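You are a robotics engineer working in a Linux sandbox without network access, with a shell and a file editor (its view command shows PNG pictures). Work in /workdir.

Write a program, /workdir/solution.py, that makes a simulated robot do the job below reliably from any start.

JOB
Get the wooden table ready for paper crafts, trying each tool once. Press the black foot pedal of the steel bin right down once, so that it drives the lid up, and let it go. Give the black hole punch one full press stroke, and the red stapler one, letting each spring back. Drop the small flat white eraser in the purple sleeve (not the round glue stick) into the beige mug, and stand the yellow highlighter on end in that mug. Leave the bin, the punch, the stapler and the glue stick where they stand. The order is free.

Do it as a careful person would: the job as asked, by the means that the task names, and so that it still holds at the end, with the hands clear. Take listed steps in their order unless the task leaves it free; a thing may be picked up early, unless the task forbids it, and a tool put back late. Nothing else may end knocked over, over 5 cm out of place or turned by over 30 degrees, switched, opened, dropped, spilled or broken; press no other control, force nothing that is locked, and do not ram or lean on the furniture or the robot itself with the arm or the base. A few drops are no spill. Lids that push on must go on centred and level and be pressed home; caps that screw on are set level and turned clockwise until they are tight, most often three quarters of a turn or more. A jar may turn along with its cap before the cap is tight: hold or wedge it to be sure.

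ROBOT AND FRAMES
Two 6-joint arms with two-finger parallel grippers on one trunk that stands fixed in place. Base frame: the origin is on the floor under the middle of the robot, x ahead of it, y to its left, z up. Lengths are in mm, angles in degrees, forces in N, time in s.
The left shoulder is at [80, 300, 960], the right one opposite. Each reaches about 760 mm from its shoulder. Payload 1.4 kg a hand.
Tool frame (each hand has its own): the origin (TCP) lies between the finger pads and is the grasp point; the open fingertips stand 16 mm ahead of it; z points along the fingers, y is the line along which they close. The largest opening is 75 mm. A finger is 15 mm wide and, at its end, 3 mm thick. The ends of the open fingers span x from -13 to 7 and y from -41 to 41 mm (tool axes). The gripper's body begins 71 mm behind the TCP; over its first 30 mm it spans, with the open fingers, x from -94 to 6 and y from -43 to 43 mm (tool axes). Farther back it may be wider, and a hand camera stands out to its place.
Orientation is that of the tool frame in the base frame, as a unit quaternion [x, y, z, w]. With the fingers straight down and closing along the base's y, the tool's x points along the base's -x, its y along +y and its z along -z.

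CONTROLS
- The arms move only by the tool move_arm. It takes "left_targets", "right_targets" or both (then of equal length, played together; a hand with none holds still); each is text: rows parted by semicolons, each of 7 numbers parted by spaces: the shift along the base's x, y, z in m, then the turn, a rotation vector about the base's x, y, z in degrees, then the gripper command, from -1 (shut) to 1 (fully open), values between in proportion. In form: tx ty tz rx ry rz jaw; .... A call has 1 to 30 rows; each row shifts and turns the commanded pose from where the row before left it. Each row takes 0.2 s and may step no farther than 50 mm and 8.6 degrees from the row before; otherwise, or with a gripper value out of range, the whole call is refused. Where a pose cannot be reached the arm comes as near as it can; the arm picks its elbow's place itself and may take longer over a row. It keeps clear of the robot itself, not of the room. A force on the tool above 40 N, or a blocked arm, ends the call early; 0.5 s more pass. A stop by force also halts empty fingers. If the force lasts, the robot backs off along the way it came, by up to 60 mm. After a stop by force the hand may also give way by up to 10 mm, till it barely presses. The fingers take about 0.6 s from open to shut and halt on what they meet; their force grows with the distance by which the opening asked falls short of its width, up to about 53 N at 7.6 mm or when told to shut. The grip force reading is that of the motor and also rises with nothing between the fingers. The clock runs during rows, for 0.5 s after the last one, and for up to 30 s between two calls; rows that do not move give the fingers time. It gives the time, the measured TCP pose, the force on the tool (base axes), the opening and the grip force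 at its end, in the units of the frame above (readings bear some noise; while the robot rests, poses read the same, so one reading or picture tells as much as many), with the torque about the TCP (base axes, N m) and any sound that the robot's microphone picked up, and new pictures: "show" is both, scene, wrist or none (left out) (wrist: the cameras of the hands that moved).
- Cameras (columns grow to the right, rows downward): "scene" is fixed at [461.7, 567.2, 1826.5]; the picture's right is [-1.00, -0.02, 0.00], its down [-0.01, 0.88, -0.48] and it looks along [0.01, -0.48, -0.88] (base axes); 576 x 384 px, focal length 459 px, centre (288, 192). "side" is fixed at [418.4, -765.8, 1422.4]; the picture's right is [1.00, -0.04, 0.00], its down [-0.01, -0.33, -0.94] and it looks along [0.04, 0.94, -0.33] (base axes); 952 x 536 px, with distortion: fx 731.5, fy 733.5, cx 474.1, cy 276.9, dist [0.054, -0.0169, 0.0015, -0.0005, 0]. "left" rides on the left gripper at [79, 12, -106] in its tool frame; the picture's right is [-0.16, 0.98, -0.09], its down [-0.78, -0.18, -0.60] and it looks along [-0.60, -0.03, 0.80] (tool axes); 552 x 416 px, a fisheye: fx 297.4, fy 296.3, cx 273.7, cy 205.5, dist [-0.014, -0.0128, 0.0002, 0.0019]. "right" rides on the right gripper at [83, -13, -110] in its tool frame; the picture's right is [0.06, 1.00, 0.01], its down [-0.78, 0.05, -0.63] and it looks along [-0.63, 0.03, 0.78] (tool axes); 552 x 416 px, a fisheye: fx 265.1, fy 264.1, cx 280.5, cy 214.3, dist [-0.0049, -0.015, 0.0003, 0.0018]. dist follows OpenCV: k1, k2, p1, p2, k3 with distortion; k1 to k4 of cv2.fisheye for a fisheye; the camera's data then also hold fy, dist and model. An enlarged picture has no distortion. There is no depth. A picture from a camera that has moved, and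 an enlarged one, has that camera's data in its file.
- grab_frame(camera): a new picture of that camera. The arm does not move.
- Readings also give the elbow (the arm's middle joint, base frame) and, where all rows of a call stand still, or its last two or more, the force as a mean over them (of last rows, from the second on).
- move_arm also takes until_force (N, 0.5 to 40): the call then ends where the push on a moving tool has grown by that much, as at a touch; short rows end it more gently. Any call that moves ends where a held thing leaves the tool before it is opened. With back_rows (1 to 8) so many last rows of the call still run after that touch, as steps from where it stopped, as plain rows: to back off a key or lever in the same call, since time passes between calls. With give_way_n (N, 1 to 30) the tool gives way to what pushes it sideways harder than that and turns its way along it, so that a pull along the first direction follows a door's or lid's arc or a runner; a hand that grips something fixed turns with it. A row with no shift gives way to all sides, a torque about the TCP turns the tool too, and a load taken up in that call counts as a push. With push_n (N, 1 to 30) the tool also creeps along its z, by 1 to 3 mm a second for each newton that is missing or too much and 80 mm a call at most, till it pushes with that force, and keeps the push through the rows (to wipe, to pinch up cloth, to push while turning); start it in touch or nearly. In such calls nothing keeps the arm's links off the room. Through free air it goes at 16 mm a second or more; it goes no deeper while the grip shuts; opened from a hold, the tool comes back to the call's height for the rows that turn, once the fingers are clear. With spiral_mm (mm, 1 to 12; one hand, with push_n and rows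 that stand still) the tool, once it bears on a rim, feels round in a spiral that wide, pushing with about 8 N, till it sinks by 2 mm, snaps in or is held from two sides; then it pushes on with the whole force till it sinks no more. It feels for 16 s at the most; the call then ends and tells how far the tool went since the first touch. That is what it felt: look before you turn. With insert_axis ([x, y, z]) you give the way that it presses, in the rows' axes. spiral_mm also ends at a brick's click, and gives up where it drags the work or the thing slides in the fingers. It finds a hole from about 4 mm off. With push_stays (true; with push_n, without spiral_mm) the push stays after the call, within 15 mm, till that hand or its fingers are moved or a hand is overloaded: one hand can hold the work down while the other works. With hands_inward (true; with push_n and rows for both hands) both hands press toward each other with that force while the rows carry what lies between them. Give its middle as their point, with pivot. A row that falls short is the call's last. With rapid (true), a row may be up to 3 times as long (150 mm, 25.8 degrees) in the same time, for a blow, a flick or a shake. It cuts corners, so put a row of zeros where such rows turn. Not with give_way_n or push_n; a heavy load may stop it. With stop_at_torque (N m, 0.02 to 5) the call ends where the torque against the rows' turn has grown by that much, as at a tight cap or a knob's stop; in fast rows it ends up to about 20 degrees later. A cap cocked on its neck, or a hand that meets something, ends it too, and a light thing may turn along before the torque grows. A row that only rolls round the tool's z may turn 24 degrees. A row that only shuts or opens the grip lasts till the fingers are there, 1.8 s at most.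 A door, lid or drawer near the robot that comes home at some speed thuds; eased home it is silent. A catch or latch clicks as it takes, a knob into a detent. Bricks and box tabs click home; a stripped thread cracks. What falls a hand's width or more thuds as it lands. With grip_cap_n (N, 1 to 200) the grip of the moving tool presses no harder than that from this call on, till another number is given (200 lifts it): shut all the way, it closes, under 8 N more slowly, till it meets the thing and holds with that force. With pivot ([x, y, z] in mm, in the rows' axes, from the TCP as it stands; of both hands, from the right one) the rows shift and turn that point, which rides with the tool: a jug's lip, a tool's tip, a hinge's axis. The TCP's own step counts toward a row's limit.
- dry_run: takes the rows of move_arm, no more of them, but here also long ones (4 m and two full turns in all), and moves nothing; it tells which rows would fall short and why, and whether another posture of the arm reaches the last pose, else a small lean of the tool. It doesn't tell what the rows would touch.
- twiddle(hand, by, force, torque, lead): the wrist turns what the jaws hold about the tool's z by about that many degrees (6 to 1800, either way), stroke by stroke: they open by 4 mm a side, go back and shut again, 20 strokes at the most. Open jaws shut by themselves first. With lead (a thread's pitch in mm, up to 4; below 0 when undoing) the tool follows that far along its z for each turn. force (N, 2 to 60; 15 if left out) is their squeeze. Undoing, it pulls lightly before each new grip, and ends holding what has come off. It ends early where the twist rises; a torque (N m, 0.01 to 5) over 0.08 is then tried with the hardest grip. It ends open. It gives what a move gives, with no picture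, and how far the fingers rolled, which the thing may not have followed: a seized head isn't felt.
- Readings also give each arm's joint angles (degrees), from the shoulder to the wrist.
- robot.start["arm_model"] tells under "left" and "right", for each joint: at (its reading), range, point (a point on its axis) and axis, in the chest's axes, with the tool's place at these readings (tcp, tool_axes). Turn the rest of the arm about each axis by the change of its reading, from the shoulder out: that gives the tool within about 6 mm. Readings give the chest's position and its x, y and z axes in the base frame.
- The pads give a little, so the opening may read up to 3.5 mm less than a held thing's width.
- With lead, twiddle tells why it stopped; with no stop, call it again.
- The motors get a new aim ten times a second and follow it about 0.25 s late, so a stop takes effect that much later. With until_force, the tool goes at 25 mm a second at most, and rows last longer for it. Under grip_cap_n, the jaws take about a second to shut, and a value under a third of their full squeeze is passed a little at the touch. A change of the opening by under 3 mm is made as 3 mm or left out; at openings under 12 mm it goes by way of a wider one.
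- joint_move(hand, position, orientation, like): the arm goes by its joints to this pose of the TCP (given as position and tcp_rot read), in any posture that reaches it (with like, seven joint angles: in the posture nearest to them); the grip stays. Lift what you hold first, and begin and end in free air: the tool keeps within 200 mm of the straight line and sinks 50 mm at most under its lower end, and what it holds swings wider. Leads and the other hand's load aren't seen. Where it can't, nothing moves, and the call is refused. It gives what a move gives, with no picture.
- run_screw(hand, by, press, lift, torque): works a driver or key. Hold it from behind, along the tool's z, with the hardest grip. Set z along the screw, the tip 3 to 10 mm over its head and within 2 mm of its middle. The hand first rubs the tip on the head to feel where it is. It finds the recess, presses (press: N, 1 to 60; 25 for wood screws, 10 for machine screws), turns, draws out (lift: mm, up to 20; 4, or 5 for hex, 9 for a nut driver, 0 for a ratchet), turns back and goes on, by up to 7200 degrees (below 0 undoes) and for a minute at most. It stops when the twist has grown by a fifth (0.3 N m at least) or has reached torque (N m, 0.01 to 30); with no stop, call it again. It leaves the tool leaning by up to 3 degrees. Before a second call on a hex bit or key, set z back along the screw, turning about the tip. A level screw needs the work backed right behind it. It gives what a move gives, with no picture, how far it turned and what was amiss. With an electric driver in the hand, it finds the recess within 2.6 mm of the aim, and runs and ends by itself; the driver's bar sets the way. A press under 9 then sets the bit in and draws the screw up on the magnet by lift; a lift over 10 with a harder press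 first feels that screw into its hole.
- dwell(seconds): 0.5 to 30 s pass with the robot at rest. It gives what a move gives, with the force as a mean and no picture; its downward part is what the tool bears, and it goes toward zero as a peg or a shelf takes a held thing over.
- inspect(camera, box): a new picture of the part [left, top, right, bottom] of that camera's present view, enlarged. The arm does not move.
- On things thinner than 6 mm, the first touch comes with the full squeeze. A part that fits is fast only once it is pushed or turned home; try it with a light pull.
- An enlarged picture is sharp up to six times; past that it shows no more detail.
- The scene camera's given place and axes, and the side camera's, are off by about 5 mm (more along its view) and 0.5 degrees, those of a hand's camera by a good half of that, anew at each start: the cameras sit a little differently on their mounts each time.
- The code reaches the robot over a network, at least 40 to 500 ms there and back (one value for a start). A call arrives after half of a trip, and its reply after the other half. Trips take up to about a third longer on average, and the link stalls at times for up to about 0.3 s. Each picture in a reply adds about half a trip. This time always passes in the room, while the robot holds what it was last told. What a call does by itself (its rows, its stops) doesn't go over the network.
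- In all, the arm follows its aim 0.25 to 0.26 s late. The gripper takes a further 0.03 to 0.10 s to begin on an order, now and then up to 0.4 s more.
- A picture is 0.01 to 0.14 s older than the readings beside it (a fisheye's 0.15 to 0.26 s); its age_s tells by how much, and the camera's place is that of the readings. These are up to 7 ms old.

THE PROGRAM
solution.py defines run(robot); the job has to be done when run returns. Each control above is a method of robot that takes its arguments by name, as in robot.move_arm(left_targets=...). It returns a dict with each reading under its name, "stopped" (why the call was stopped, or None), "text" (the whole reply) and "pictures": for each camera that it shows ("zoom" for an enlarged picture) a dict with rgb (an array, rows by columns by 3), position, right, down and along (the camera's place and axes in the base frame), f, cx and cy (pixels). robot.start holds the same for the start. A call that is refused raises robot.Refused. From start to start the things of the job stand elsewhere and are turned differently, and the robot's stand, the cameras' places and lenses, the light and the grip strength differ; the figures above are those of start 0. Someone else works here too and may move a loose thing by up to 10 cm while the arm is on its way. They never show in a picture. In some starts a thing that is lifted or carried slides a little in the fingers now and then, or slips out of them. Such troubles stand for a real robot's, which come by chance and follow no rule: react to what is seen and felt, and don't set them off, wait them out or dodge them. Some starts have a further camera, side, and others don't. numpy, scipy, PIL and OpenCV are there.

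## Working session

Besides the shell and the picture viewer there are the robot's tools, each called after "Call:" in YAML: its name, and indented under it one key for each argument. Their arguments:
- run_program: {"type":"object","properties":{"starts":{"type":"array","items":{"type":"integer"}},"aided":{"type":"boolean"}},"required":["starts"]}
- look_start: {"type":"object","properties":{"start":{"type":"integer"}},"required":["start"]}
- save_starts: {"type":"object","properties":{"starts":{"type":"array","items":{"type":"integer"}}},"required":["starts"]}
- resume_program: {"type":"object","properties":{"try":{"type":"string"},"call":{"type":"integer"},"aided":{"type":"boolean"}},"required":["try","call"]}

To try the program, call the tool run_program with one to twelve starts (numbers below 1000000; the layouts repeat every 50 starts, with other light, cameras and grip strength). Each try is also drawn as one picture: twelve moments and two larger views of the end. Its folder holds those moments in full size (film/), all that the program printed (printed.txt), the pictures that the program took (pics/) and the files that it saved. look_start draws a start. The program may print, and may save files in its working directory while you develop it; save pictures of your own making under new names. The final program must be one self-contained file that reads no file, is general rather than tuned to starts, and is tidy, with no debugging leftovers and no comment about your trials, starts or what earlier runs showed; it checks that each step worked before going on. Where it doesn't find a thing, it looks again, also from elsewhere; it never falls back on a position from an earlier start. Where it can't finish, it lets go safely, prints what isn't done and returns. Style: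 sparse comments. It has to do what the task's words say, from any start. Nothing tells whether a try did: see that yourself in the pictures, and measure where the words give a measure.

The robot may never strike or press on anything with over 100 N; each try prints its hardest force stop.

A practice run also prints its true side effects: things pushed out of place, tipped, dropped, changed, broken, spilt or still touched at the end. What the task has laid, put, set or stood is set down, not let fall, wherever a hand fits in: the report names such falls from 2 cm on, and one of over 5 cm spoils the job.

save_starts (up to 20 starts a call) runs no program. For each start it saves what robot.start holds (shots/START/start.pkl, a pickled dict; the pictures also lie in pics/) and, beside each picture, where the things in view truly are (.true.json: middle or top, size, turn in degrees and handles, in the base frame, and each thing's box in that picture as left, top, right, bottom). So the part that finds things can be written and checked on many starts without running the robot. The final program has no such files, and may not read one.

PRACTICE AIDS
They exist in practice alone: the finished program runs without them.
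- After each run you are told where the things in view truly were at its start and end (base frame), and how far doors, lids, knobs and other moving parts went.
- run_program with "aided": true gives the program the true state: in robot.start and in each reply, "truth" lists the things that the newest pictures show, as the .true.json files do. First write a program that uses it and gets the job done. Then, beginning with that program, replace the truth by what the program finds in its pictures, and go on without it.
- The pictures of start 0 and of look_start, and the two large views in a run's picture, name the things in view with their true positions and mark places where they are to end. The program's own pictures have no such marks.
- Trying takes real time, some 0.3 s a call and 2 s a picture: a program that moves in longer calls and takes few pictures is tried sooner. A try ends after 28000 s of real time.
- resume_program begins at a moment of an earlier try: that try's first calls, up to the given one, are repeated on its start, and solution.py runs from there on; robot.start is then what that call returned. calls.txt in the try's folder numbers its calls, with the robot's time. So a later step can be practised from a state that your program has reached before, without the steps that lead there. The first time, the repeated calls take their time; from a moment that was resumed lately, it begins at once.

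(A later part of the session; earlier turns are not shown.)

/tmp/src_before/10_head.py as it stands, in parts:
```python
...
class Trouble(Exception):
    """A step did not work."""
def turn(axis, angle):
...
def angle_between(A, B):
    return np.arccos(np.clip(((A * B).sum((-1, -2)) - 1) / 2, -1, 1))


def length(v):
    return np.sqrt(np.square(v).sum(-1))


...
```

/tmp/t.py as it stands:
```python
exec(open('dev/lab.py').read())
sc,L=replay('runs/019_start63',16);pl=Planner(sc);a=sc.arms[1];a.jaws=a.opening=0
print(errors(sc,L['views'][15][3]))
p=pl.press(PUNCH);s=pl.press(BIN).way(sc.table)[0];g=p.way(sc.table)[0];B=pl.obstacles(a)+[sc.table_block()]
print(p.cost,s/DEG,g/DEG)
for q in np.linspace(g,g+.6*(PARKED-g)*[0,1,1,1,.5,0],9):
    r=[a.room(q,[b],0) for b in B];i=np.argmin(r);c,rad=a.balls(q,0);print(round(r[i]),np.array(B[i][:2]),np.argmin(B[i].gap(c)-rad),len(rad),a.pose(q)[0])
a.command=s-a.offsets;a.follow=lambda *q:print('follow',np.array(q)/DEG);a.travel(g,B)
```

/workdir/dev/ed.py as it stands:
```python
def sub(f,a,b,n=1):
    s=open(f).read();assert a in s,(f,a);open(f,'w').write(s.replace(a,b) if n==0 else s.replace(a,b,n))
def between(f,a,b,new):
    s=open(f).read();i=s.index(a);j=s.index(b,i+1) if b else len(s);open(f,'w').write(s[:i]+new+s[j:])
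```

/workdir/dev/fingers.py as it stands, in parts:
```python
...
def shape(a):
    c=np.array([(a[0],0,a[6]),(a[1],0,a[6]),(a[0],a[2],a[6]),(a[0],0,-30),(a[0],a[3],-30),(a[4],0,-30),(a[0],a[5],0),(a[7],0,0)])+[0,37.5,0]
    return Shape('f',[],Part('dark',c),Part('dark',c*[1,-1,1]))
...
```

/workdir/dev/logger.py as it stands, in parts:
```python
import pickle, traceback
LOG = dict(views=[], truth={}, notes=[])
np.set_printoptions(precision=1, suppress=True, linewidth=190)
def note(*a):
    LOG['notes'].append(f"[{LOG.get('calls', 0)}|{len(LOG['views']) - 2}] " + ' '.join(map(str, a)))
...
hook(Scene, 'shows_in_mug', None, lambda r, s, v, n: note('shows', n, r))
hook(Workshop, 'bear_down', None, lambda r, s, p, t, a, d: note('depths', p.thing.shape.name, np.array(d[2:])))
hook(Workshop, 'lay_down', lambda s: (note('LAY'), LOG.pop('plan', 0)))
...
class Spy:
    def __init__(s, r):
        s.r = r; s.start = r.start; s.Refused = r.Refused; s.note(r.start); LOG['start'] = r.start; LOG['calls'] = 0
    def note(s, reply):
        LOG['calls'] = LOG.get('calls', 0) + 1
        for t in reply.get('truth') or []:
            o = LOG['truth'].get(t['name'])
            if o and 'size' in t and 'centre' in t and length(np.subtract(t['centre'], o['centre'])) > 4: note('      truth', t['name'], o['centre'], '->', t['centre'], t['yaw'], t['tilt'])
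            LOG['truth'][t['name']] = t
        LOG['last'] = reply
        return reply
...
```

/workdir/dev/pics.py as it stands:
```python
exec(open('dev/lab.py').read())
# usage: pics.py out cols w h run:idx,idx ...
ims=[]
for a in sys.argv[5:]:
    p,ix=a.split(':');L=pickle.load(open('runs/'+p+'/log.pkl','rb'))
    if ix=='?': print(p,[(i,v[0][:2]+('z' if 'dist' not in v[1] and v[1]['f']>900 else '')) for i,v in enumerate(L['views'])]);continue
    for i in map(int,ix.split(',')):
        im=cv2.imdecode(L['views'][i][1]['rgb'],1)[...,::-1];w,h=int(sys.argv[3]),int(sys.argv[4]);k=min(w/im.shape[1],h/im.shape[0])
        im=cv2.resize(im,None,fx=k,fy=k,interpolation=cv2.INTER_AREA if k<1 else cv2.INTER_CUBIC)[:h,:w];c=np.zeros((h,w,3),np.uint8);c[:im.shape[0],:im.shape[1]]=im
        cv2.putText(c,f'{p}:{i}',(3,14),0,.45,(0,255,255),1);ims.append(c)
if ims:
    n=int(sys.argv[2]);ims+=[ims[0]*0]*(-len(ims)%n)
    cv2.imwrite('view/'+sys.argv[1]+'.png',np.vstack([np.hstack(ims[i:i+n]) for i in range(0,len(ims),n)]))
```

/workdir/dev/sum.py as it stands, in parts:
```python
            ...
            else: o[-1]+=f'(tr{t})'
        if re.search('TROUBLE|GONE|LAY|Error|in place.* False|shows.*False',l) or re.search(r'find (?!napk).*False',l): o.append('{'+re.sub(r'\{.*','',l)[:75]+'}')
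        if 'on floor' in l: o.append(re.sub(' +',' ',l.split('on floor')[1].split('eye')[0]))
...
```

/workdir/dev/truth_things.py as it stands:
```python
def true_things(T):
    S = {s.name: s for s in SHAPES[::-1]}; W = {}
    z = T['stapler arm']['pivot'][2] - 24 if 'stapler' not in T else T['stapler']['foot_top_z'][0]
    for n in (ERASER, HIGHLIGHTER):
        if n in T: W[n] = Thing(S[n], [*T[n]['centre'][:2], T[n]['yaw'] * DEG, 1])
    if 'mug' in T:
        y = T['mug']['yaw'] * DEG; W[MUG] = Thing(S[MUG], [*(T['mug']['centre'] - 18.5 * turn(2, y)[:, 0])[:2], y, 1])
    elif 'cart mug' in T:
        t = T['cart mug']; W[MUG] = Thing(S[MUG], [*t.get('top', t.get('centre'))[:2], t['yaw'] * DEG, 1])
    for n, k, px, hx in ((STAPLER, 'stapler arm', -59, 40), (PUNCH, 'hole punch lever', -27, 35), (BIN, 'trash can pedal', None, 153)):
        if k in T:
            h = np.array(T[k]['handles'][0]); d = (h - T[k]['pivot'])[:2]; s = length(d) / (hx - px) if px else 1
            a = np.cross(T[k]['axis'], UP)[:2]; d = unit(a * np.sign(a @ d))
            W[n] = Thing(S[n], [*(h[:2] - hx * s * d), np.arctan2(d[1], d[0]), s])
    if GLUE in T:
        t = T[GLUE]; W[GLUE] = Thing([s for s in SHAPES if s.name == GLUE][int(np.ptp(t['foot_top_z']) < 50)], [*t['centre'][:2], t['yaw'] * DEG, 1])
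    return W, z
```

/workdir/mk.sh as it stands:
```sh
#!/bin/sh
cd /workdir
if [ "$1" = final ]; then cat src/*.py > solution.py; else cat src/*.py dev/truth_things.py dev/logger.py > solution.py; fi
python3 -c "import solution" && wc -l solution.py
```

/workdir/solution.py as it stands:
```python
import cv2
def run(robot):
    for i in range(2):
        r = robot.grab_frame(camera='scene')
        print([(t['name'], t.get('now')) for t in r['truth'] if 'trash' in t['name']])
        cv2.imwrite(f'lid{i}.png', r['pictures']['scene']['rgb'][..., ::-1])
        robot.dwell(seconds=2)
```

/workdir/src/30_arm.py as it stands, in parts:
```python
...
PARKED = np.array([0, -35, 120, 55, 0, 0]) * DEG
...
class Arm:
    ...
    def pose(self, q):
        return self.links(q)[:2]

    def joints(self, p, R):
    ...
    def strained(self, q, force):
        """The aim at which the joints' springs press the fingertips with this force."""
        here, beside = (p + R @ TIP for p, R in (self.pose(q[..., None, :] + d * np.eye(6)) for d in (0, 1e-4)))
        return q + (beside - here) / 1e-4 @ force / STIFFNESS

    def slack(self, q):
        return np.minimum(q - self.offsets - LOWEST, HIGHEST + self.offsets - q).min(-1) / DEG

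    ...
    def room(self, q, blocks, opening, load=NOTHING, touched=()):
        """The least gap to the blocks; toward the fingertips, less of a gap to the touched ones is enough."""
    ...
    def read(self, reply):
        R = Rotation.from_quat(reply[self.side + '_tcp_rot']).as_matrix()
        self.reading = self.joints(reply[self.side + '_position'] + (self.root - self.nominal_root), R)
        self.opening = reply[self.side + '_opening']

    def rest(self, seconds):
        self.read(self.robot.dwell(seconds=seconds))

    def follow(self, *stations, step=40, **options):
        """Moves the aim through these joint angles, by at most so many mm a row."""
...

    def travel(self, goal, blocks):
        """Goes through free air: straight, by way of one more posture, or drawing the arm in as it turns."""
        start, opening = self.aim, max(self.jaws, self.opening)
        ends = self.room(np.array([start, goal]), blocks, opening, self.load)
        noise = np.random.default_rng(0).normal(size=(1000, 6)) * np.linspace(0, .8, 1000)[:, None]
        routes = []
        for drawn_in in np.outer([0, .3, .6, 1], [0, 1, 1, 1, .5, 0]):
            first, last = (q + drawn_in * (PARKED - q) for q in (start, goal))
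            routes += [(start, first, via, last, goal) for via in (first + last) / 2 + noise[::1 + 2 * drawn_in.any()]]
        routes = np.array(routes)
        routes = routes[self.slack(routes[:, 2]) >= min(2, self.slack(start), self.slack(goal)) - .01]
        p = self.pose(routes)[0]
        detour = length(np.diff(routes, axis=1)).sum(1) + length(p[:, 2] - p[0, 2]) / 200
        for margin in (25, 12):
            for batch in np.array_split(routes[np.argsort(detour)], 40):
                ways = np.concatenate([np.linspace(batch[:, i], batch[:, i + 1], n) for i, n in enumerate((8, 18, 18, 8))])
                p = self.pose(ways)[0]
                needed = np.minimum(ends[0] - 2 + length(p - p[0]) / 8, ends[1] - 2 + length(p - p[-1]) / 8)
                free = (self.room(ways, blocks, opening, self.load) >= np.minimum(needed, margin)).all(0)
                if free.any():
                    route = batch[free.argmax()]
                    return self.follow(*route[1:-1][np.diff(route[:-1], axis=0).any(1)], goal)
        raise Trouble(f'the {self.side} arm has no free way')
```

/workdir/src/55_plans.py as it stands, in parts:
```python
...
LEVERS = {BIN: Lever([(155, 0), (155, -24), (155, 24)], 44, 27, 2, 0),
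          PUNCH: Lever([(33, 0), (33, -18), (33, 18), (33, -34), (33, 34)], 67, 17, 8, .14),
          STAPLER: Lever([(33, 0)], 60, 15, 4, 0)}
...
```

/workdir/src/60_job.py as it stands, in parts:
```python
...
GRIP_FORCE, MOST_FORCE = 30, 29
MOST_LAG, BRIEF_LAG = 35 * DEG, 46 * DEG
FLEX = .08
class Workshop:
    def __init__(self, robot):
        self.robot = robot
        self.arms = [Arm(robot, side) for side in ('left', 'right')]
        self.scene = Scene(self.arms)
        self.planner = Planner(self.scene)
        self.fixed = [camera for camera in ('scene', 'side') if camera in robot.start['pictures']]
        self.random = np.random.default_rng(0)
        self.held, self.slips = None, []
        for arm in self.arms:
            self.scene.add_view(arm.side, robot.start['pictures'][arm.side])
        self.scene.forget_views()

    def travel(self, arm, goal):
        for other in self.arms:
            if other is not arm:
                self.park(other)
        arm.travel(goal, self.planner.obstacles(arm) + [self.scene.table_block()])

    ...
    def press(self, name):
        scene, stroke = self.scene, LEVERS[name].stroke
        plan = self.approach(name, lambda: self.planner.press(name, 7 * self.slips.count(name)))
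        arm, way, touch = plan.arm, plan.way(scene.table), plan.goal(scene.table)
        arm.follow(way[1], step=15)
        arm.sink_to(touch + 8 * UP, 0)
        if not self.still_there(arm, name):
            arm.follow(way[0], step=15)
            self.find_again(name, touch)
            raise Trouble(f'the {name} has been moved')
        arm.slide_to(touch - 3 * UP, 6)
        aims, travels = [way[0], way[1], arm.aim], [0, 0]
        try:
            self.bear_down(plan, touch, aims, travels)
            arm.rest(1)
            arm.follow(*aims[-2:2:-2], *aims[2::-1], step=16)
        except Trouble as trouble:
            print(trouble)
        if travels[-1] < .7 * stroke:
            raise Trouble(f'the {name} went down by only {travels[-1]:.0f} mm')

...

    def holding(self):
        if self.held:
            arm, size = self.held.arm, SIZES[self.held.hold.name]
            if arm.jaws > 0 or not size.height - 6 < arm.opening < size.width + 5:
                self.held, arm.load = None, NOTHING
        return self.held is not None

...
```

Call:
resume_program:
  try: "019_start66"
  call: 44
  aided: true

```text
start 66: the program ran to its end; ended at 79 s after 4 calls; force stops 0; side effects: trash can pedal is still touched; picture: runs/020_start66/film.png
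truly, at the start (base frame, mm): trash can pedal middle [649.0, -38.0, 939.0], turned to -0.0 degrees (shut 0.0, open 6.0); hole punch lever middle [680.0, 160.0, 954.0], turned to -0.0 degrees (shut 0.0, open 16.0); stapler arm middle [532.0, 73.0, 942.0], turned to -0.0 degrees (shut 0.0, open 9.0); eraser middle [472.0, 252.0, 906.0], turned 156.0 degrees; cart mug top [568.0, 275.0, 905.0], turned 64.0 degrees; highlighter middle [449.0, 422.0, 909.0], turned 21.0 degrees; mug middle [576.0, 291.0, 950.0], turned 64.0 degrees; stapler middle [531.0, 75.0, 917.0], turned -53.0 degrees; hole punch middle [688.0, 165.0, 918.0], turned -59.0 degrees
truly, at the end (base frame, mm): trash can pedal middle [650.0, -39.0, 912.0], turned to 6.5 degrees (shut 0.0, open 6.0); hole punch lever middle [680.0, 160.0, 954.0], turned to -0.0 degrees (shut 0.0, open 16.0); stapler arm middle [532.0, 73.0, 942.0], turned to -0.0 degrees (shut 0.0, open 9.0); eraser middle [472.0, 252.0, 906.0], turned 156.0 degrees; cart mug top [568.0, 275.0, 905.0], turned 64.0 degrees; highlighter middle [449.0, 422.0, 909.0], turned 21.0 degrees; stapler middle [531.0, 75.0, 917.0], turned -53.0 degrees; trash can middle [780.0, -111.0, 1073.0], turned -119.0 degrees; hole punch middle [688.0, 165.0, 918.0], turned -59.0 degrees; mug middle [576.0, 291.0, 950.0], turned 64.0 degrees; napkin holder middle [872.0, 255.0, 975.0], turned 45.0 degrees; stack of napkins middle [872.0, 255.0, 995.0], turned 45.0 degrees; glue stick middle [767.0, 341.0, 948.0], turned 127.0 degrees
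truly, parts that move: trash can pedal turns from 0 (shut) to 6 (open) degrees: -0 at the start, -0 to 6.5 on the way, 6.5 at the end; hole punch lever turns from 0 (shut) to 16 (open) degrees: -0 at the start, -0 to -0 on the way, -0 at the end; stapler arm turns from 0 (shut) to 9 (open) degrees: -0 at the start, -0 to -0 on the way, -0 at the end; trash can lid turns from 0 (shut) to 94 (open) degrees: -0 at the start, -0 to 9.3 on the way, 9.3 at the end
[('trash can pedal', 6.5), ('trash can', None)]
[('trash can pedal', 6.5), ('trash can', None)]
```

```bash
cd /workdir && head -13 runs/019_start63/notes.txt | cut -c1-170; python3 dev/pics.py a 4 400 290 019_start63:2,3,4,5,6,7,8,9
```

```text
[22|7] find stapler [ 523.1 -145.     1.1    1. ] err(3,-5,-1,0)
[22|7] find highlighter [534.6 269.    5.9   1. ] err(3,-4,-2,-1)
[22|7] find eraser [457.  -31.4   0.9   1. ] err(4,-3,-1,-0)
[22|7] find mug [594.   91.    1.4   1. ] err(4,-4,-1,0)
[22|7] find hole punch False 
[22|7] find bin False 
[28|10] find bin [ 650.4 -326.9    3.8    1. ] err(3,-6,-1,-1)
[33|13] find hole punch [704.4 -75.2   2.1   1. ] err(4,-4,0,0)
[33|13] find glue stick [827.7  85.2   0.6   1. ] err(6,-5,-1,-108)
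[33|13] find napkin holder [ 887.6 -128.8    0.5    1. ] 
[37|15] in place bin True {'sta': 0, 'hig': 1, 'era': 1, 'mug': 1, 'bin': 2, 'hol': 1, 'glu': 0, 'nap': 0} err(4,-5,-2,-1)
[37|15] plan bin right cost 37 tilt 22 bank 18 None True [-20.7  38.2  60.9  62.2  12.3  23.2]
[38|15]    at [ 1.6  1.3 21.5] rot 1 lag 1 aimz -7 open 0.0 [0.9, -0.7, 3.0] -0.0 -0.0 F=[] 
```

```bash
cd /workdir && ./mk.sh && python3 - <<E
import cv2,numpy as np
a=cv2.imread('view/a.png');b=cv2.imread('runs/020_start66/lid0.png');c=np.zeros((290,1600,3),np.uint8);b=cv2.resize(b,(435,290));c[:,:435]=b
cv2.imwrite('view/a.png',np.vstack([a,c]))
E
```

```text
1551 solution.py
```

View /workdir/view/a.png

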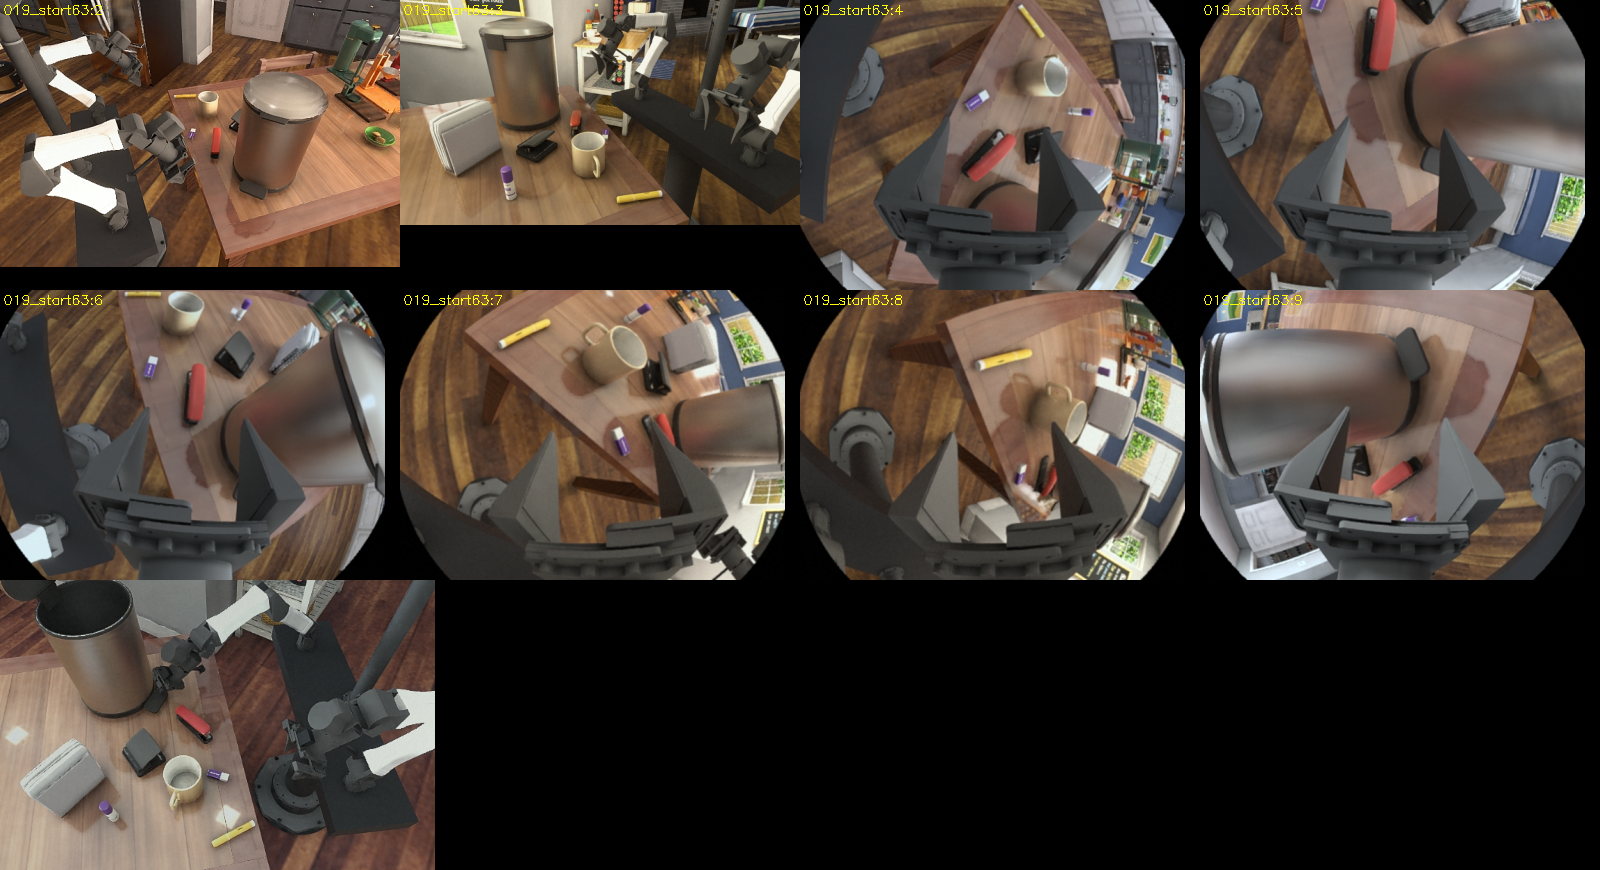

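```bash
cd /workdir && sed -i "s/sc,L=replay('runs\/019_start63',16);/sc,L=replay('runs\/019_start63',13);[sc.find(k) for k in (PUNCH,GLUE,NAPKINS)];/" /tmp/t.py && python3 /tmp/t.py 2>&1 | tail -16 | cut -c1-170
```

```text
20 [ 651.7 -325.1] 42 52 [ 646.8  -69.7 1035.3]
14 [ 651.7 -325.1] 42 52 [ 629.   -78.7 1056.8]
10 [ 651.7 -325.1] 42 52 [ 609.1  -88.7 1075.9]
10 [ 651.7 -325.1] 42 52 [ 587.5  -99.7 1092.4]
14 [ 651.7 -325.1] 42 52 [ 564.3 -111.4 1106.1]
22 [ 651.7 -325.1] 42 52 [ 540.  -123.8 1116.8]
35 [ 651.7 -325.1] 42 52 [ 514.7 -136.6 1124.4]
52 [ 651.7 -325.1] 42 52 [ 488.8 -149.8 1128.8]
72 [ 651.7 -325.1] 42 52 [ 462.7 -163.1 1129.9]
Traceback (most recent call last):
  File "/tmp/t.py", line 8, in <module>
    a.command=s-a.offsets;a.follow=lambda *q:print('follow',np.array(q)/DEG);a.travel(g,B)
                                                                             ~~~~~~~~^^^^^
  File "src/30_arm.py", line 203, in travel
    raise Trouble(f'the {self.side} arm has no free way')
Trouble: the right arm has no free way
```

```bash
cd /workdir && cat > /tmp/e1.py <<'E'
exec(open('/workdir/dev/ed.py').read())
P='src/55_plans.py';J='src/60_job.py';S='src/50_scene.py';A='src/30_arm.py'
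between(A,"    def travel(",None,'''    def travel(self, goal, blocks):
        """Goes through free air, by way of two more postures if the direct way is too tight."""
        ends, opening, random = np.array([self.aim, goal]), max(self.jaws, self.opening), np.random.default_rng(0)
        places, rooms = self.pose(ends)[0], self.room(ends, blocks, opening, self.load)

        def free(a, b, margin):
            way = np.linspace(a, b, 36)
            needed = (rooms - 2 + length(self.pose(way)[0][..., None, :] - places) / 8).min(-1)
            return (self.room(way, blocks, opening, self.load) >= np.minimum(needed, margin)).all(0)

        def exits(end, margin):
            drawn_in, onward = (PARKED - end) * [0, 1, 1, 1, .5, 0], ends.mean(0) - end
            steps = random.uniform(size=(200, 2)) @ [drawn_in, onward] + random.normal(0, .25, (200, 6))
            q = end + np.linspace(0, 1, 200)[:, None] ** .7 * steps
            return q[(self.slack(q) >= min(2, self.slack(end))) & free(end, q, margin)]

        if free(*ends, 25):
            return self.follow(goal)
        for margin in (25, 12, 5):
            routes = np.array(list(itertools.product(ends[:1], exits(ends[0], margin), exits(goal, margin), [goal])))
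            spans = length(np.diff(routes, axis=1)) + length(np.diff(self.pose(routes)[0], axis=1)) / 150
            thinned = (np.linspace(0, 1, 1200) ** 2 * (len(routes) - 1)).astype(int)
            for batch in np.split(routes[np.argsort(spans.sum(1))[thinned]], 20):
                usable = batch[free(batch[:, 1], batch[:, 2], margin)]
                if len(usable):
                    return self.follow(*usable[0, 1:])
        raise Trouble(f'the {self.side} arm has no free way')


''')
between(J,"        aims, travels = [way[0]","    def holding(",'''        aims, travels, home = [way[0], way[1], arm.aim], [0, 0], False
        try:
            home = self.bear_down(plan, touch, aims, travels)
            if home:
                arm.rest(1)
            arm.follow(*aims[-2:2:-2], *aims[2::-1], step=16)
        except Trouble as trouble:
            print(trouble)
        if travels[-1] < (.45 if home else .7) * stroke:
            self.misses.append(name)
            raise Trouble(f'the {name} went down by only {travels[-1]:.0f} mm')

    def bear_down(self, plan, touch, aims, travels):
        """Raises the force step by step till the lever yields no more, or returns False if the fingers slide off."""
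        arm, forward = plan.arm, turn(2, plan.thing.place[2])[:, 0]
        lever, top = LEVERS[plan.thing.shape.name], np.r_[touch[:2], min(arm.pose(arm.q)[0][2], touch[2] + 2)]

        def pressing(force, deeper=0):
            q = arm.joints(arm.pose(arm.q)[0] - 1.5 * slip - deeper * UP, plan.turns)
            return arm.strained(q, force * (left * lever.slope * forward - UP))

        left, slip = 1, (arm.pose(arm.q)[0] - top) * [1, 1, 0]
        for force in np.arange(3.5, MOST_FORCE, 2.5):
            lag = angle_between(arm.pose(pressing(force))[1], arm.pose(arm.q)[1])
            aims.append(pressing(force * min(MOST_LAG / lag, 1)))
            if lag > MOST_LAG:
                # An arm that stays farther behind its aim counts as blocked, so the last push is a brief one.
                peak = pressing(min(force * BRIEF_LAG / lag, force * (1.05 + left), MOST_FORCE), left * lever.stroke)
                arm.follow(peak, peak, peak, peak, aims[-1], step=20)
            else:
                arm.follow(aims[-1], step=12)
            moved = arm.pose(arm.q + FLEX * (arm.q - arm.aim))[0] - top
            left = np.clip(1 + moved[2] / lever.stroke, 0, 1)
            slip = moved * [1, 1, 0] - (1 - left) * lever.drift * forward
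            if length(slip) > 8 + force / 8 or -moved[2] > lever.stroke + 14:
                return False
            travels.append(-moved[2])
            if lag > MOST_LAG or travels[-3] > max(.75 * lever.stroke, travels[-1] - 2.5):
                break
        return True

''')
sub(J,"self.slips.count","self.misses.count");sub(J,"self.held, self.slips","self.held, self.misses")
sub('dev/logger.py',"note('depths', p.thing.shape.name,","note('depths', p.thing.shape.name, '' if r else 'SLID',")
sub('dev/sum.py',"TROUBLE|GONE","TROUBLE|SLID|GONE")
E
python3 /tmp/e1.py; time python3 /tmp/t.py 2>&1 | tail -3 | cut -c1-170; grep -h "depths" runs/01[89]_*/notes.txt | python3 -c "
import sys,numpy as np
for l in sys.stdin:
    v=np.array(l.split('[')[-1].strip(' ]\n').split(),float)
    if v[-1]==v[-2]: print(l.strip())"
```

```text
follow [[ -25.     9.4   99.7   77.2   19.6   12.2]
 [  36.2    4.    80.5   62.     6.8  -97.4]
 [  27.6   50.2   34.7   55.1   -2.8 -101.7]]
[78|16] depths stapler [-0.   0.7  2.9  4.6  6.9 10.  12.7 13.8 13.8]
[81|18] depths stapler [-1.   0.   1.6  3.7  6.5  8.  12.4 12.4]
[81|16] depths hole punch [-1.6  1.4  4.4  8.2 11.8 12.4 12.2 12.2]
[42|10] depths bin [-1.8 -2.2 -2.1 -2.4 -2.6 -2.8  3.  18.1 26.  30.6 30.6]
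[85|19] depths stapler [-0.5 -0.2  2.   4.6  6.9  9.5 11.1 12.5 12.2 16.1 16.1]
[77|16] depths stapler [-1.  -0.4  0.7  3.4  4.5  6.5 10.8 11.4 11.4]
real	0m24.267s
user	0m23.410s
sys	0m0.856s
```

```bash
cd /workdir && for d in shots/*/; do ls $d/pics | grep -q side || echo -n "$d "; done; for d in runs/01[689]_*/; do ls $d/pics | grep -q side || echo -n "$d "; done; echo; python3 - <<'E'
exec(open('/workdir/dev/ed.py').read())
sub('dev/logger.py',"        s.r = r; s.start = r.start;","        if NO_SIDE: r.start['pictures'].pop('side', 0)\n        s.r = r; s.start = r.start;")
sub('dev/logger.py',"LOG = dict(","NO_SIDE = True\nLOG = dict(")
E
./mk.sh
```

```text
1558 solution.py
```

Call:
run_program:
  starts: [119,121,123,124,125,127,128,129,131,63]
  aided: true

```text
start 119: the program ran to its end; ended at 208 s after 140 calls; force stops 0; side effects: none; picture: runs/021_start119/film.png
truly, at the start (base frame, mm): trash can pedal middle [556.0, -254.0, 938.0], turned to -0.0 degrees (shut 0.0, open 6.0); hole punch lever middle [684.0, 31.0, 957.0], turned to -0.0 degrees (shut 0.0, open 16.0); stapler arm middle [520.0, -38.0, 941.0], turned to -0.0 degrees (shut 0.0, open 9.0); eraser middle [481.0, 111.0, 905.0], turned 6.0 degrees; cart mug top [642.0, 227.0, 904.0], turned 54.0 degrees; highlighter middle [580.0, 350.0, 908.0], turned 64.0 degrees; stapler middle [521.0, -37.0, 916.0], turned -127.0 degrees; mug middle [653.0, 242.0, 949.0], turned 54.0 degrees; trash can middle [692.0, -191.0, 1072.0], turned -65.0 degrees
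truly, at the end (base frame, mm): trash can pedal middle [556.0, -254.0, 938.0], turned to -0.0 degrees (shut 0.0, open 6.0); hole punch lever middle [684.0, 31.0, 957.0], turned to -0.0 degrees (shut 0.0, open 16.0); stapler arm middle [520.0, -38.0, 941.0], turned to -0.0 degrees (shut 0.0, open 9.0); eraser middle [645.0, 229.0, 910.0], turned 38.0 degrees; cart mug top [642.0, 227.0, 904.0], turned 54.0 degrees; highlighter middle [632.0, 244.0, 965.0], turned -63.0 degrees; stapler middle [521.0, -37.0, 916.0], turned -128.0 degrees; mug middle [653.0, 242.0, 949.0], turned 54.0 degrees; trash can middle [692.0, -191.0, 1072.0], turned -65.0 degrees
truly, parts that move: trash can pedal turns from 0 (shut) to 6 (open) degrees: -0 at the start, -0 to 6.5 on the way, -0 at the end; hole punch lever turns from 0 (shut) to 16 (open) degrees: -0 at the start, -0 to 16 on the way, -0 at the end; stapler arm turns from 0 (shut) to 9 (open) degrees: -0 at the start, -0 to 9 on the way, -0 at the end; trash can lid turns from 0 (shut) to 94 (open) degrees: -0 at the start, -0 to 20 on the way, -0 at the end
Done.

start 121: the program ran to its end; ended at 202 s after 130 calls; force stops 0; side effects: none; picture: runs/021_start121/film.png
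truly, at the start (base frame, mm): trash can pedal middle [519.0, -279.0, 935.0], turned to -0.0 degrees (shut 0.0, open 6.0); hole punch lever middle [598.0, -131.0, 952.0], turned to -0.0 degrees (shut 0.0, open 16.0); stapler arm middle [453.0, -201.0, 935.0], turned to -0.0 degrees (shut 0.0, open 9.0); eraser middle [428.0, -25.0, 902.0], turned 117.0 degrees; cart mug top [484.0, 72.0, 901.0], turned 4.0 degrees; highlighter middle [478.0, 241.0, 905.0], turned -111.0 degrees; mug middle [502.0, 74.0, 946.0], turned 4.0 degrees; stapler middle [453.0, -199.0, 911.0], turned -78.0 degrees; trash can middle [632.0, -377.0, 1069.0], turned -131.0 degrees
truly, at the end (base frame, mm): trash can pedal middle [519.0, -279.0, 935.0], turned to -0.0 degrees (shut 0.0, open 6.0); hole punch lever middle [598.0, -131.0, 952.0], turned to -0.0 degrees (shut 0.0, open 16.0); stapler arm middle [453.0, -201.0, 935.0], turned to -0.0 degrees (shut 0.0, open 9.0); eraser middle [484.0, 77.0, 907.0], turned 163.0 degrees; cart mug top [484.0, 72.0, 901.0], turned 4.0 degrees; highlighter middle [479.0, 50.0, 962.0], turned -84.0 degrees; stapler middle [453.0, -199.0, 911.0], turned -78.0 degrees; mug middle [502.0, 74.0, 946.0], turned 4.0 degrees; trash can middle [632.0, -377.0, 1069.0], turned -131.0 degrees; hole punch middle [607.0, -136.0, 914.0], turned -121.0 degrees; trash can lid middle [632.0, -377.0, 1259.0], turned to -0.0 degrees (shut 0.0, open 94.0)
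truly, parts that move: trash can pedal turns from 0 (shut) to 6 (open) degrees: -0 at the start, -0 to 6.5 on the way, -0 at the end; hole punch lever turns from 0 (shut) to 16 (open) degrees: -0 at the start, -0 to 16 on the way, -0 at the end; stapler arm turns from 0 (shut) to 9 (open) degrees: -0 at the start, -0 to 9 on the way, -0 at the end; trash can lid turns from 0 (shut) to 94 (open) degrees: -0 at the start, -0 to 28.6 on the way, -0 at the end
Done.

start 123: the program ran to its end; ended at 271 s after 150 calls; force stops 0; side effects: none; picture: runs/021_start123/film.png
truly, at the start (base frame, mm): trash can pedal middle [528.0, -220.0, 933.0], turned to -0.0 degrees (shut 0.0, open 6.0); hole punch lever middle [692.0, 61.0, 950.0], turned to -0.0 degrees (shut 0.0, open 16.0); stapler arm middle [521.0, 4.0, 937.0], turned to -0.0 degrees (shut 0.0, open 9.0); eraser middle [487.0, 160.0, 900.0], turned 139.0 degrees; cart mug top [638.0, 291.0, 899.0], turned -32.0 degrees; highlighter middle [582.0, 398.0, 902.0], turned -123.0 degrees; mug middle [653.0, 281.0, 944.0], turned -32.0 degrees; stapler middle [523.0, 5.0, 911.0], turned -148.0 degrees; trash can middle [672.0, -262.0, 1066.0], turned -106.0 degrees
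truly, at the end (base frame, mm): trash can pedal middle [528.0, -220.0, 933.0], turned to -0.0 degrees (shut 0.0, open 6.0); hole punch lever middle [693.0, 61.0, 950.0], turned to -0.0 degrees (shut 0.0, open 16.0); stapler arm middle [521.0, 4.0, 937.0], turned to -0.0 degrees (shut 0.0, open 9.0); eraser middle [646.0, 290.0, 905.0], turned -180.0 degrees; cart mug top [638.0, 291.0, 899.0], turned -32.0 degrees; highlighter middle [635.0, 292.0, 950.0], turned -105.0 degrees; mug middle [653.0, 281.0, 944.0], turned -32.0 degrees; trash can middle [672.0, -262.0, 1066.0], turned -106.0 degrees; stapler middle [523.0, 5.0, 911.0], turned -148.0 degrees; trash can lid middle [671.0, -262.0, 1257.0], turned to -0.0 degrees (shut 0.0, open 94.0)
truly, parts that move: trash can pedal turns from 0 (shut) to 6 (open) degrees: -0 at the start, -0 to 6.5 on the way, -0 at the end; hole punch lever turns from 0 (shut) to 16 (open) degrees: -0 at the start, -0 to 16 on the way, -0 at the end; stapler arm turns from 0 (shut) to 9 (open) degrees: -0 at the start, -0 to 9 on the way, -0 at the end; trash can lid turns from 0 (shut) to 94 (open) degrees: -0 at the start, -0 to 22 on the way, -0 at the end
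the highlighter is not in the hand
Done.

start 124: the program ran to its end; ended at 200 s after 132 calls; force stops 0; side effects: none; picture: runs/021_start124/film.png
truly, at the start (base frame, mm): trash can pedal middle [520.0, -301.0, 933.0], turned to -0.0 degrees (shut 0.0, open 6.0); hole punch lever middle [661.0, 54.0, 951.0], turned to -0.0 degrees (shut 0.0, open 16.0); stapler arm middle [490.0, -28.0, 937.0], turned to -0.0 degrees (shut 0.0, open 9.0); eraser middle [442.0, 98.0, 899.0], turned -78.0 degrees; cart mug top [547.0, 188.0, 899.0], turned 83.0 degrees; highlighter middle [479.0, 368.0, 902.0], turned 68.0 degrees; mug middle [550.0, 206.0, 944.0], turned 83.0 degrees; stapler middle [490.0, -26.0, 911.0], turned -103.0 degrees; trash can middle [663.0, -255.0, 1066.0], turned -72.0 degrees; hole punch middle [671.0, 54.0, 912.0], turned -92.0 degrees
truly, at the end (base frame, mm): trash can pedal middle [520.0, -301.0, 933.0], turned to -0.0 degrees (shut 0.0, open 6.0); hole punch lever middle [661.0, 54.0, 951.0], turned to -0.0 degrees (shut 0.0, open 16.0); stapler arm middle [490.0, -28.0, 937.0], turned to -0.0 degrees (shut 0.0, open 9.0); eraser middle [546.0, 185.0, 904.0], turned -13.0 degrees; cart mug top [547.0, 188.0, 899.0], turned 83.0 degrees; highlighter middle [564.0, 204.0, 960.0], turned 32.0 degrees; mug middle [550.0, 206.0, 944.0], turned 83.0 degrees; stapler middle [490.0, -26.0, 911.0], turned -103.0 degrees; trash can middle [663.0, -255.0, 1066.0], turned -72.0 degrees; trash can lid middle [662.0, -256.0, 1257.0], turned to -0.0 degrees (shut 0.0, open 94.0)
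truly, parts that move: trash can pedal turns from 0 (shut) to 6 (open) degrees: -0 at the start, -0 to 6.5 on the way, -0 at the end; hole punch lever turns from 0 (shut) to 16 (open) degrees: -0 at the start, -0 to 16 on the way, -0 at the end; stapler arm turns from 0 (shut) to 9 (open) degrees: -0 at the start, -0 to 9 on the way, -0 at the end; trash can lid turns from 0 (shut) to 94 (open) degrees: -0 at the start, -0 to 25.3 on the way, -0 at the end
Done.

start 125: the program ran to its end; ended at 246 s after 156 calls; force stops 0; side effects: none; picture: runs/021_start125/film.png
truly, at the start (base frame, mm): trash can pedal middle [620.0, -123.0, 933.0], turned to -0.0 degrees (shut 0.0, open 6.0); hole punch lever middle [626.0, 31.0, 948.0], turned to -0.0 degrees (shut 0.0, open 16.0); stapler arm middle [494.0, -26.0, 938.0], turned to -0.0 degrees (shut 0.0, open 9.0); eraser middle [411.0, 135.0, 900.0], turned -94.0 degrees; cart mug top [537.0, 177.0, 899.0], turned 17.0 degrees; highlighter middle [557.0, 371.0, 902.0], turned 170.0 degrees; mug middle [554.0, 182.0, 944.0], turned 17.0 degrees; stapler middle [494.0, -24.0, 911.0], turned -85.0 degrees; trash can middle [703.0, -248.0, 1066.0], turned -146.0 degrees; hole punch middle [636.0, 29.0, 912.0], turned -102.0 degrees
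truly, at the end (base frame, mm): trash can pedal middle [620.0, -124.0, 933.0], turned to -0.0 degrees (shut 0.0, open 6.0); hole punch lever middle [626.0, 31.0, 948.0], turned to -0.0 degrees (shut 0.0, open 16.0); stapler arm middle [494.0, -26.0, 938.0], turned to -0.0 degrees (shut 0.0, open 9.0); eraser middle [545.0, 176.0, 905.0], turned -16.0 degrees; cart mug top [537.0, 177.0, 899.0], turned 17.0 degrees; highlighter middle [552.0, 203.0, 969.0], turned 73.0 degrees; mug middle [554.0, 182.0, 944.0], turned 17.0 degrees; stapler middle [494.0, -24.0, 911.0], turned -85.0 degrees; trash can middle [703.0, -248.0, 1066.0], turned -146.0 degrees
truly, parts that move: trash can pedal turns from 0 (shut) to 6 (open) degrees: -0 at the start, -0 to 6.5 on the way, -0 at the end; hole punch lever turns from 0 (shut) to 16 (open) degrees: -0 at the start, -0 to 16 on the way, -0 at the end; stapler arm turns from 0 (shut) to 9 (open) degrees: -0 at the start, -0 to 9 on the way, -0 at the end; trash can lid turns from 0 (shut) to 94 (open) degrees: -0 at the start, -0 to 24.4 on the way, -0 at the end
Done.

start 127: the program ran to its end; ended at 318 s after 161 calls; force stops 0; side effects: none; picture: runs/021_start127/film.png
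truly, at the start (base frame, mm): trash can pedal middle [557.0, -317.0, 941.0], turned to -0.0 degrees (shut 0.0, open 6.0); hole punch lever middle [639.0, -42.0, 958.0], turned to -0.0 degrees (shut 0.0, open 16.0); stapler arm middle [492.0, -106.0, 944.0], turned to -0.0 degrees (shut 0.0, open 9.0); eraser middle [416.0, 12.0, 908.0], turned 88.0 degrees; cart mug top [515.0, 92.0, 907.0], turned 25.0 degrees; highlighter middle [410.0, 164.0, 910.0], turned -98.0 degrees; stapler middle [492.0, -105.0, 918.0], turned -90.0 degrees; mug middle [531.0, 99.0, 952.0], turned 25.0 degrees; trash can middle [703.0, -352.0, 1074.0], turned -104.0 degrees; hole punch middle [648.0, -38.0, 920.0], turned -68.0 degrees
truly, at the end (base frame, mm): trash can pedal middle [557.0, -317.0, 941.0], turned to -0.0 degrees (shut 0.0, open 6.0); hole punch lever middle [639.0, -42.0, 958.0], turned to -0.0 degrees (shut 0.0, open 16.0); stapler arm middle [492.0, -106.0, 944.0], turned to -0.0 degrees (shut 0.0, open 9.0); eraser middle [512.0, 123.0, 913.0], turned 178.0 degrees; cart mug top [506.0, 131.0, 907.0], turned 15.0 degrees; highlighter middle [498.0, 145.0, 968.0], turned -49.0 degrees; mug middle [524.0, 135.0, 952.0], turned 15.0 degrees; stapler middle [492.0, -105.0, 918.0], turned -90.0 degrees; trash can middle [703.0, -352.0, 1074.0], turned -104.0 degrees
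truly, parts that move: trash can pedal turns from 0 (shut) to 6 (open) degrees: -0 at the start, -0 to 6.5 on the way, -0 at the end; hole punch lever turns from 0 (shut) to 16 (open) degrees: -0 at the start, -0 to 16 on the way, -0 at the end; stapler arm turns from 0 (shut) to 9 (open) degrees: -0 at the start, -0 to 9 on the way, -0 at the end; trash can lid turns from 0 (shut) to 94 (open) degrees: -0 at the start, -0 to 23.3 on the way, -0 at the end
Done.

start 128: the program ran to its end; ended at 286 s after 172 calls; force stops 0; side effects: none; picture: runs/021_start128/film.png
truly, at the start (base frame, mm): trash can pedal middle [610.0, -243.0, 937.0], turned to -0.0 degrees (shut 0.0, open 6.0); hole punch lever middle [669.0, 123.0, 954.0], turned to -0.0 degrees (shut 0.0, open 16.0); stapler arm middle [511.0, 40.0, 937.0], turned to -0.0 degrees (shut 0.0, open 9.0); eraser middle [449.0, 157.0, 904.0], turned 19.0 degrees; cart mug top [562.0, 244.0, 903.0], turned 17.0 degrees; highlighter middle [470.0, 301.0, 907.0], turned 19.0 degrees; mug middle [580.0, 249.0, 948.0], turned 17.0 degrees; stapler middle [511.0, 41.0, 913.0], turned -123.0 degrees; hole punch middle [676.0, 130.0, 916.0], turned -45.0 degrees
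truly, at the end (base frame, mm): trash can pedal middle [610.0, -243.0, 937.0], turned to -0.0 degrees (shut 0.0, open 6.0); hole punch lever middle [669.0, 123.0, 954.0], turned to -0.0 degrees (shut 0.0, open 16.0); stapler arm middle [511.0, 40.0, 937.0], turned to -0.0 degrees (shut 0.0, open 9.0); eraser middle [566.0, 242.0, 909.0], turned -7.0 degrees; cart mug top [562.0, 244.0, 903.0], turned 17.0 degrees; highlighter middle [582.0, 269.0, 964.0], turned 41.0 degrees; mug middle [580.0, 249.0, 948.0], turned 17.0 degrees; stapler middle [511.0, 41.0, 913.0], turned -123.0 degrees; hole punch middle [676.0, 130.0, 916.0], turned -45.0 degrees
truly, parts that move: trash can pedal turns from 0 (shut) to 6 (open) degrees: -0 at the start, -0 to 6.5 on the way, -0 at the end; hole punch lever turns from 0 (shut) to 16 (open) degrees: -0 at the start, -0 to 16 on the way, -0 at the end; stapler arm turns from 0 (shut) to 9 (open) degrees: -0 at the start, -0 to 9 on the way, -0 at the end; trash can lid turns from 0 (shut) to 94 (open) degrees: -0 at the start, -0 to 25.4 on the way, -0 at the end
Done.

start 129: the program ran to its end; ended at 266 s after 174 calls; force stops 0; side effects: none; picture: runs/021_start129/film.png
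truly, at the start (base frame, mm): trash can pedal middle [600.0, -344.0, 948.0], turned to -0.0 degrees (shut 0.0, open 6.0); hole punch lever middle [709.0, -78.0, 963.0], turned to -0.0 degrees (shut 0.0, open 16.0); stapler arm middle [560.0, -151.0, 948.0], turned to -0.0 degrees (shut 0.0, open 9.0); eraser middle [516.0, -8.0, 914.0], turned -63.0 degrees; cart mug top [576.0, 154.0, 914.0], turned 148.0 degrees; highlighter middle [673.0, 259.0, 917.0], turned -152.0 degrees; mug middle [561.0, 164.0, 959.0], turned 148.0 degrees; stapler middle [561.0, -150.0, 924.0], turned -105.0 degrees
truly, at the end (base frame, mm): trash can pedal middle [600.0, -344.0, 948.0], turned to -0.0 degrees (shut 0.0, open 6.0); hole punch lever middle [709.0, -78.0, 963.0], turned to -0.0 degrees (shut 0.0, open 16.0); stapler arm middle [560.0, -151.0, 948.0], turned to -0.0 degrees (shut 0.0, open 9.0); eraser middle [578.0, 153.0, 919.0], turned -16.0 degrees; cart mug top [576.0, 154.0, 914.0], turned 148.0 degrees; highlighter middle [581.0, 151.0, 965.0], turned -115.0 degrees; stapler middle [561.0, -150.0, 924.0], turned -105.0 degrees; mug middle [561.0, 164.0, 959.0], turned 148.0 degrees
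truly, parts that move: trash can pedal turns from 0 (shut) to 6 (open) degrees: -0 at the start, -0 to 6.5 on the way, -0 at the end; hole punch lever turns from 0 (shut) to 16 (open) degrees: -0 at the start, -0 to 16 on the way, -0 at the end; stapler arm turns from 0 (shut) to 9 (open) degrees: -0 at the start, -0 to 9 on the way, -0 at the end; trash can lid turns from 0 (shut) to 94 (open) degrees: -0 at the start, -0 to 34.5 on the way, -0 at the end
Done.

start 131: the program ran to its end; ended at 217 s after 134 calls; force stops 0; side effects: none; picture: runs/021_start131/film.png
truly, at the start (base frame, mm): trash can pedal middle [522.0, -346.0, 932.0], turned to -0.0 degrees (shut 0.0, open 6.0); hole punch lever middle [698.0, -4.0, 951.0], turned to -0.0 degrees (shut 0.0, open 16.0); stapler arm middle [545.0, -50.0, 937.0], turned to -0.0 degrees (shut 0.0, open 9.0); eraser middle [503.0, 84.0, 899.0], turned -37.0 degrees; cart mug top [622.0, 131.0, 898.0], turned 23.0 degrees; highlighter middle [608.0, 323.0, 902.0], turned 80.0 degrees; mug middle [639.0, 138.0, 943.0], turned 23.0 degrees; stapler middle [546.0, -48.0, 910.0], turned -134.0 degrees; trash can middle [668.0, -312.0, 1066.0], turned -77.0 degrees; glue stick middle [807.0, 165.0, 938.0], turned 126.0 degrees; hole punch middle [707.0, -9.0, 912.0], turned -117.0 degrees
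truly, at the end (base frame, mm): trash can pedal middle [522.0, -346.0, 932.0], turned to -0.0 degrees (shut 0.0, open 6.0); hole punch lever middle [698.0, -4.0, 951.0], turned to -0.0 degrees (shut 0.0, open 16.0); stapler arm middle [545.0, -50.0, 937.0], turned to -0.0 degrees (shut 0.0, open 9.0); eraser middle [622.0, 127.0, 904.0], turned 15.0 degrees; cart mug top [622.0, 131.0, 898.0], turned 23.0 degrees; highlighter middle [639.0, 161.0, 959.0], turned -15.0 degrees; stapler middle [546.0, -49.0, 910.0], turned -134.0 degrees; mug middle [639.0, 138.0, 943.0], turned 23.0 degrees; trash can middle [668.0, -312.0, 1066.0], turned -77.0 degrees; trash can lid middle [667.0, -312.0, 1256.0], turned to -0.0 degrees (shut 0.0, open 94.0)
truly, parts that move: trash can pedal turns from 0 (shut) to 6 (open) degrees: -0 at the start, -0 to 6.5 on the way, -0 at the end; hole punch lever turns from 0 (shut) to 16 (open) degrees: -0 at the start, -0 to 16 on the way, -0 at the end; stapler arm turns from 0 (shut) to 9 (open) degrees: -0 at the start, -0 to 9 on the way, -0 at the end; trash can lid turns from 0 (shut) to 94 (open) degrees: -0 at the start, -0 to 21.1 on the way, -0 at the end
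Done.

start 63: the program ran to its end; ended at 254 s after 166 calls; force stops 0; side effects: none; picture: runs/021_start63/film.png
truly, at the start (base frame, mm): trash can pedal middle [532.0, -417.0, 939.0], turned to -0.0 degrees (shut 0.0, open 6.0); hole punch lever middle [695.0, -63.0, 954.0], turned to -0.0 degrees (shut 0.0, open 16.0); stapler arm middle [520.0, -141.0, 940.0], turned to -0.0 degrees (shut 0.0, open 9.0); eraser middle [453.0, -28.0, 906.0], turned 54.0 degrees; cart mug top [590.0, 95.0, 905.0], turned 81.0 degrees; highlighter middle [532.0, 273.0, 908.0], turned -19.0 degrees; mug middle [593.0, 113.0, 950.0], turned 81.0 degrees; stapler middle [521.0, -140.0, 916.0], turned -119.0 degrees; trash can middle [648.0, -321.0, 1072.0], turned -50.0 degrees
truly, at the end (base frame, mm): trash can pedal middle [532.0, -417.0, 939.0], turned to -0.0 degrees (shut 0.0, open 6.0); hole punch lever middle [696.0, -63.0, 954.0], turned to -0.0 degrees (shut 0.0, open 16.0); stapler arm middle [520.0, -141.0, 940.0], turned to -0.0 degrees (shut 0.0, open 9.0); eraser middle [595.0, 98.0, 911.0], turned 21.0 degrees; cart mug top [590.0, 95.0, 905.0], turned 81.0 degrees; highlighter middle [588.0, 93.0, 956.0], turned -50.0 degrees; stapler middle [521.0, -140.0, 916.0], turned -119.0 degrees; trash can middle [648.0, -321.0, 1072.0], turned -50.0 degrees; mug middle [593.0, 113.0, 950.0], turned 81.0 degrees; trash can lid middle [647.0, -322.0, 1263.0], turned to -0.0 degrees (shut 0.0, open 94.0)
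truly, parts that move: trash can pedal turns from 0 (shut) to 6 (open) degrees: -0 at the start, -0 to 6.5 on the way, -0 at the end; hole punch lever turns from 0 (shut) to 16 (open) degrees: -0 at the start, -0 to 16 on the way, -0 at the end; stapler arm turns from 0 (shut) to 9 (open) degrees: -0 at the start, -0 to 9 on the way, -0 at the end; trash can lid turns from 0 (shut) to 94 (open) degrees: -0 at the start, -0 to 24.5 on the way, -0 at the end
Done.
```

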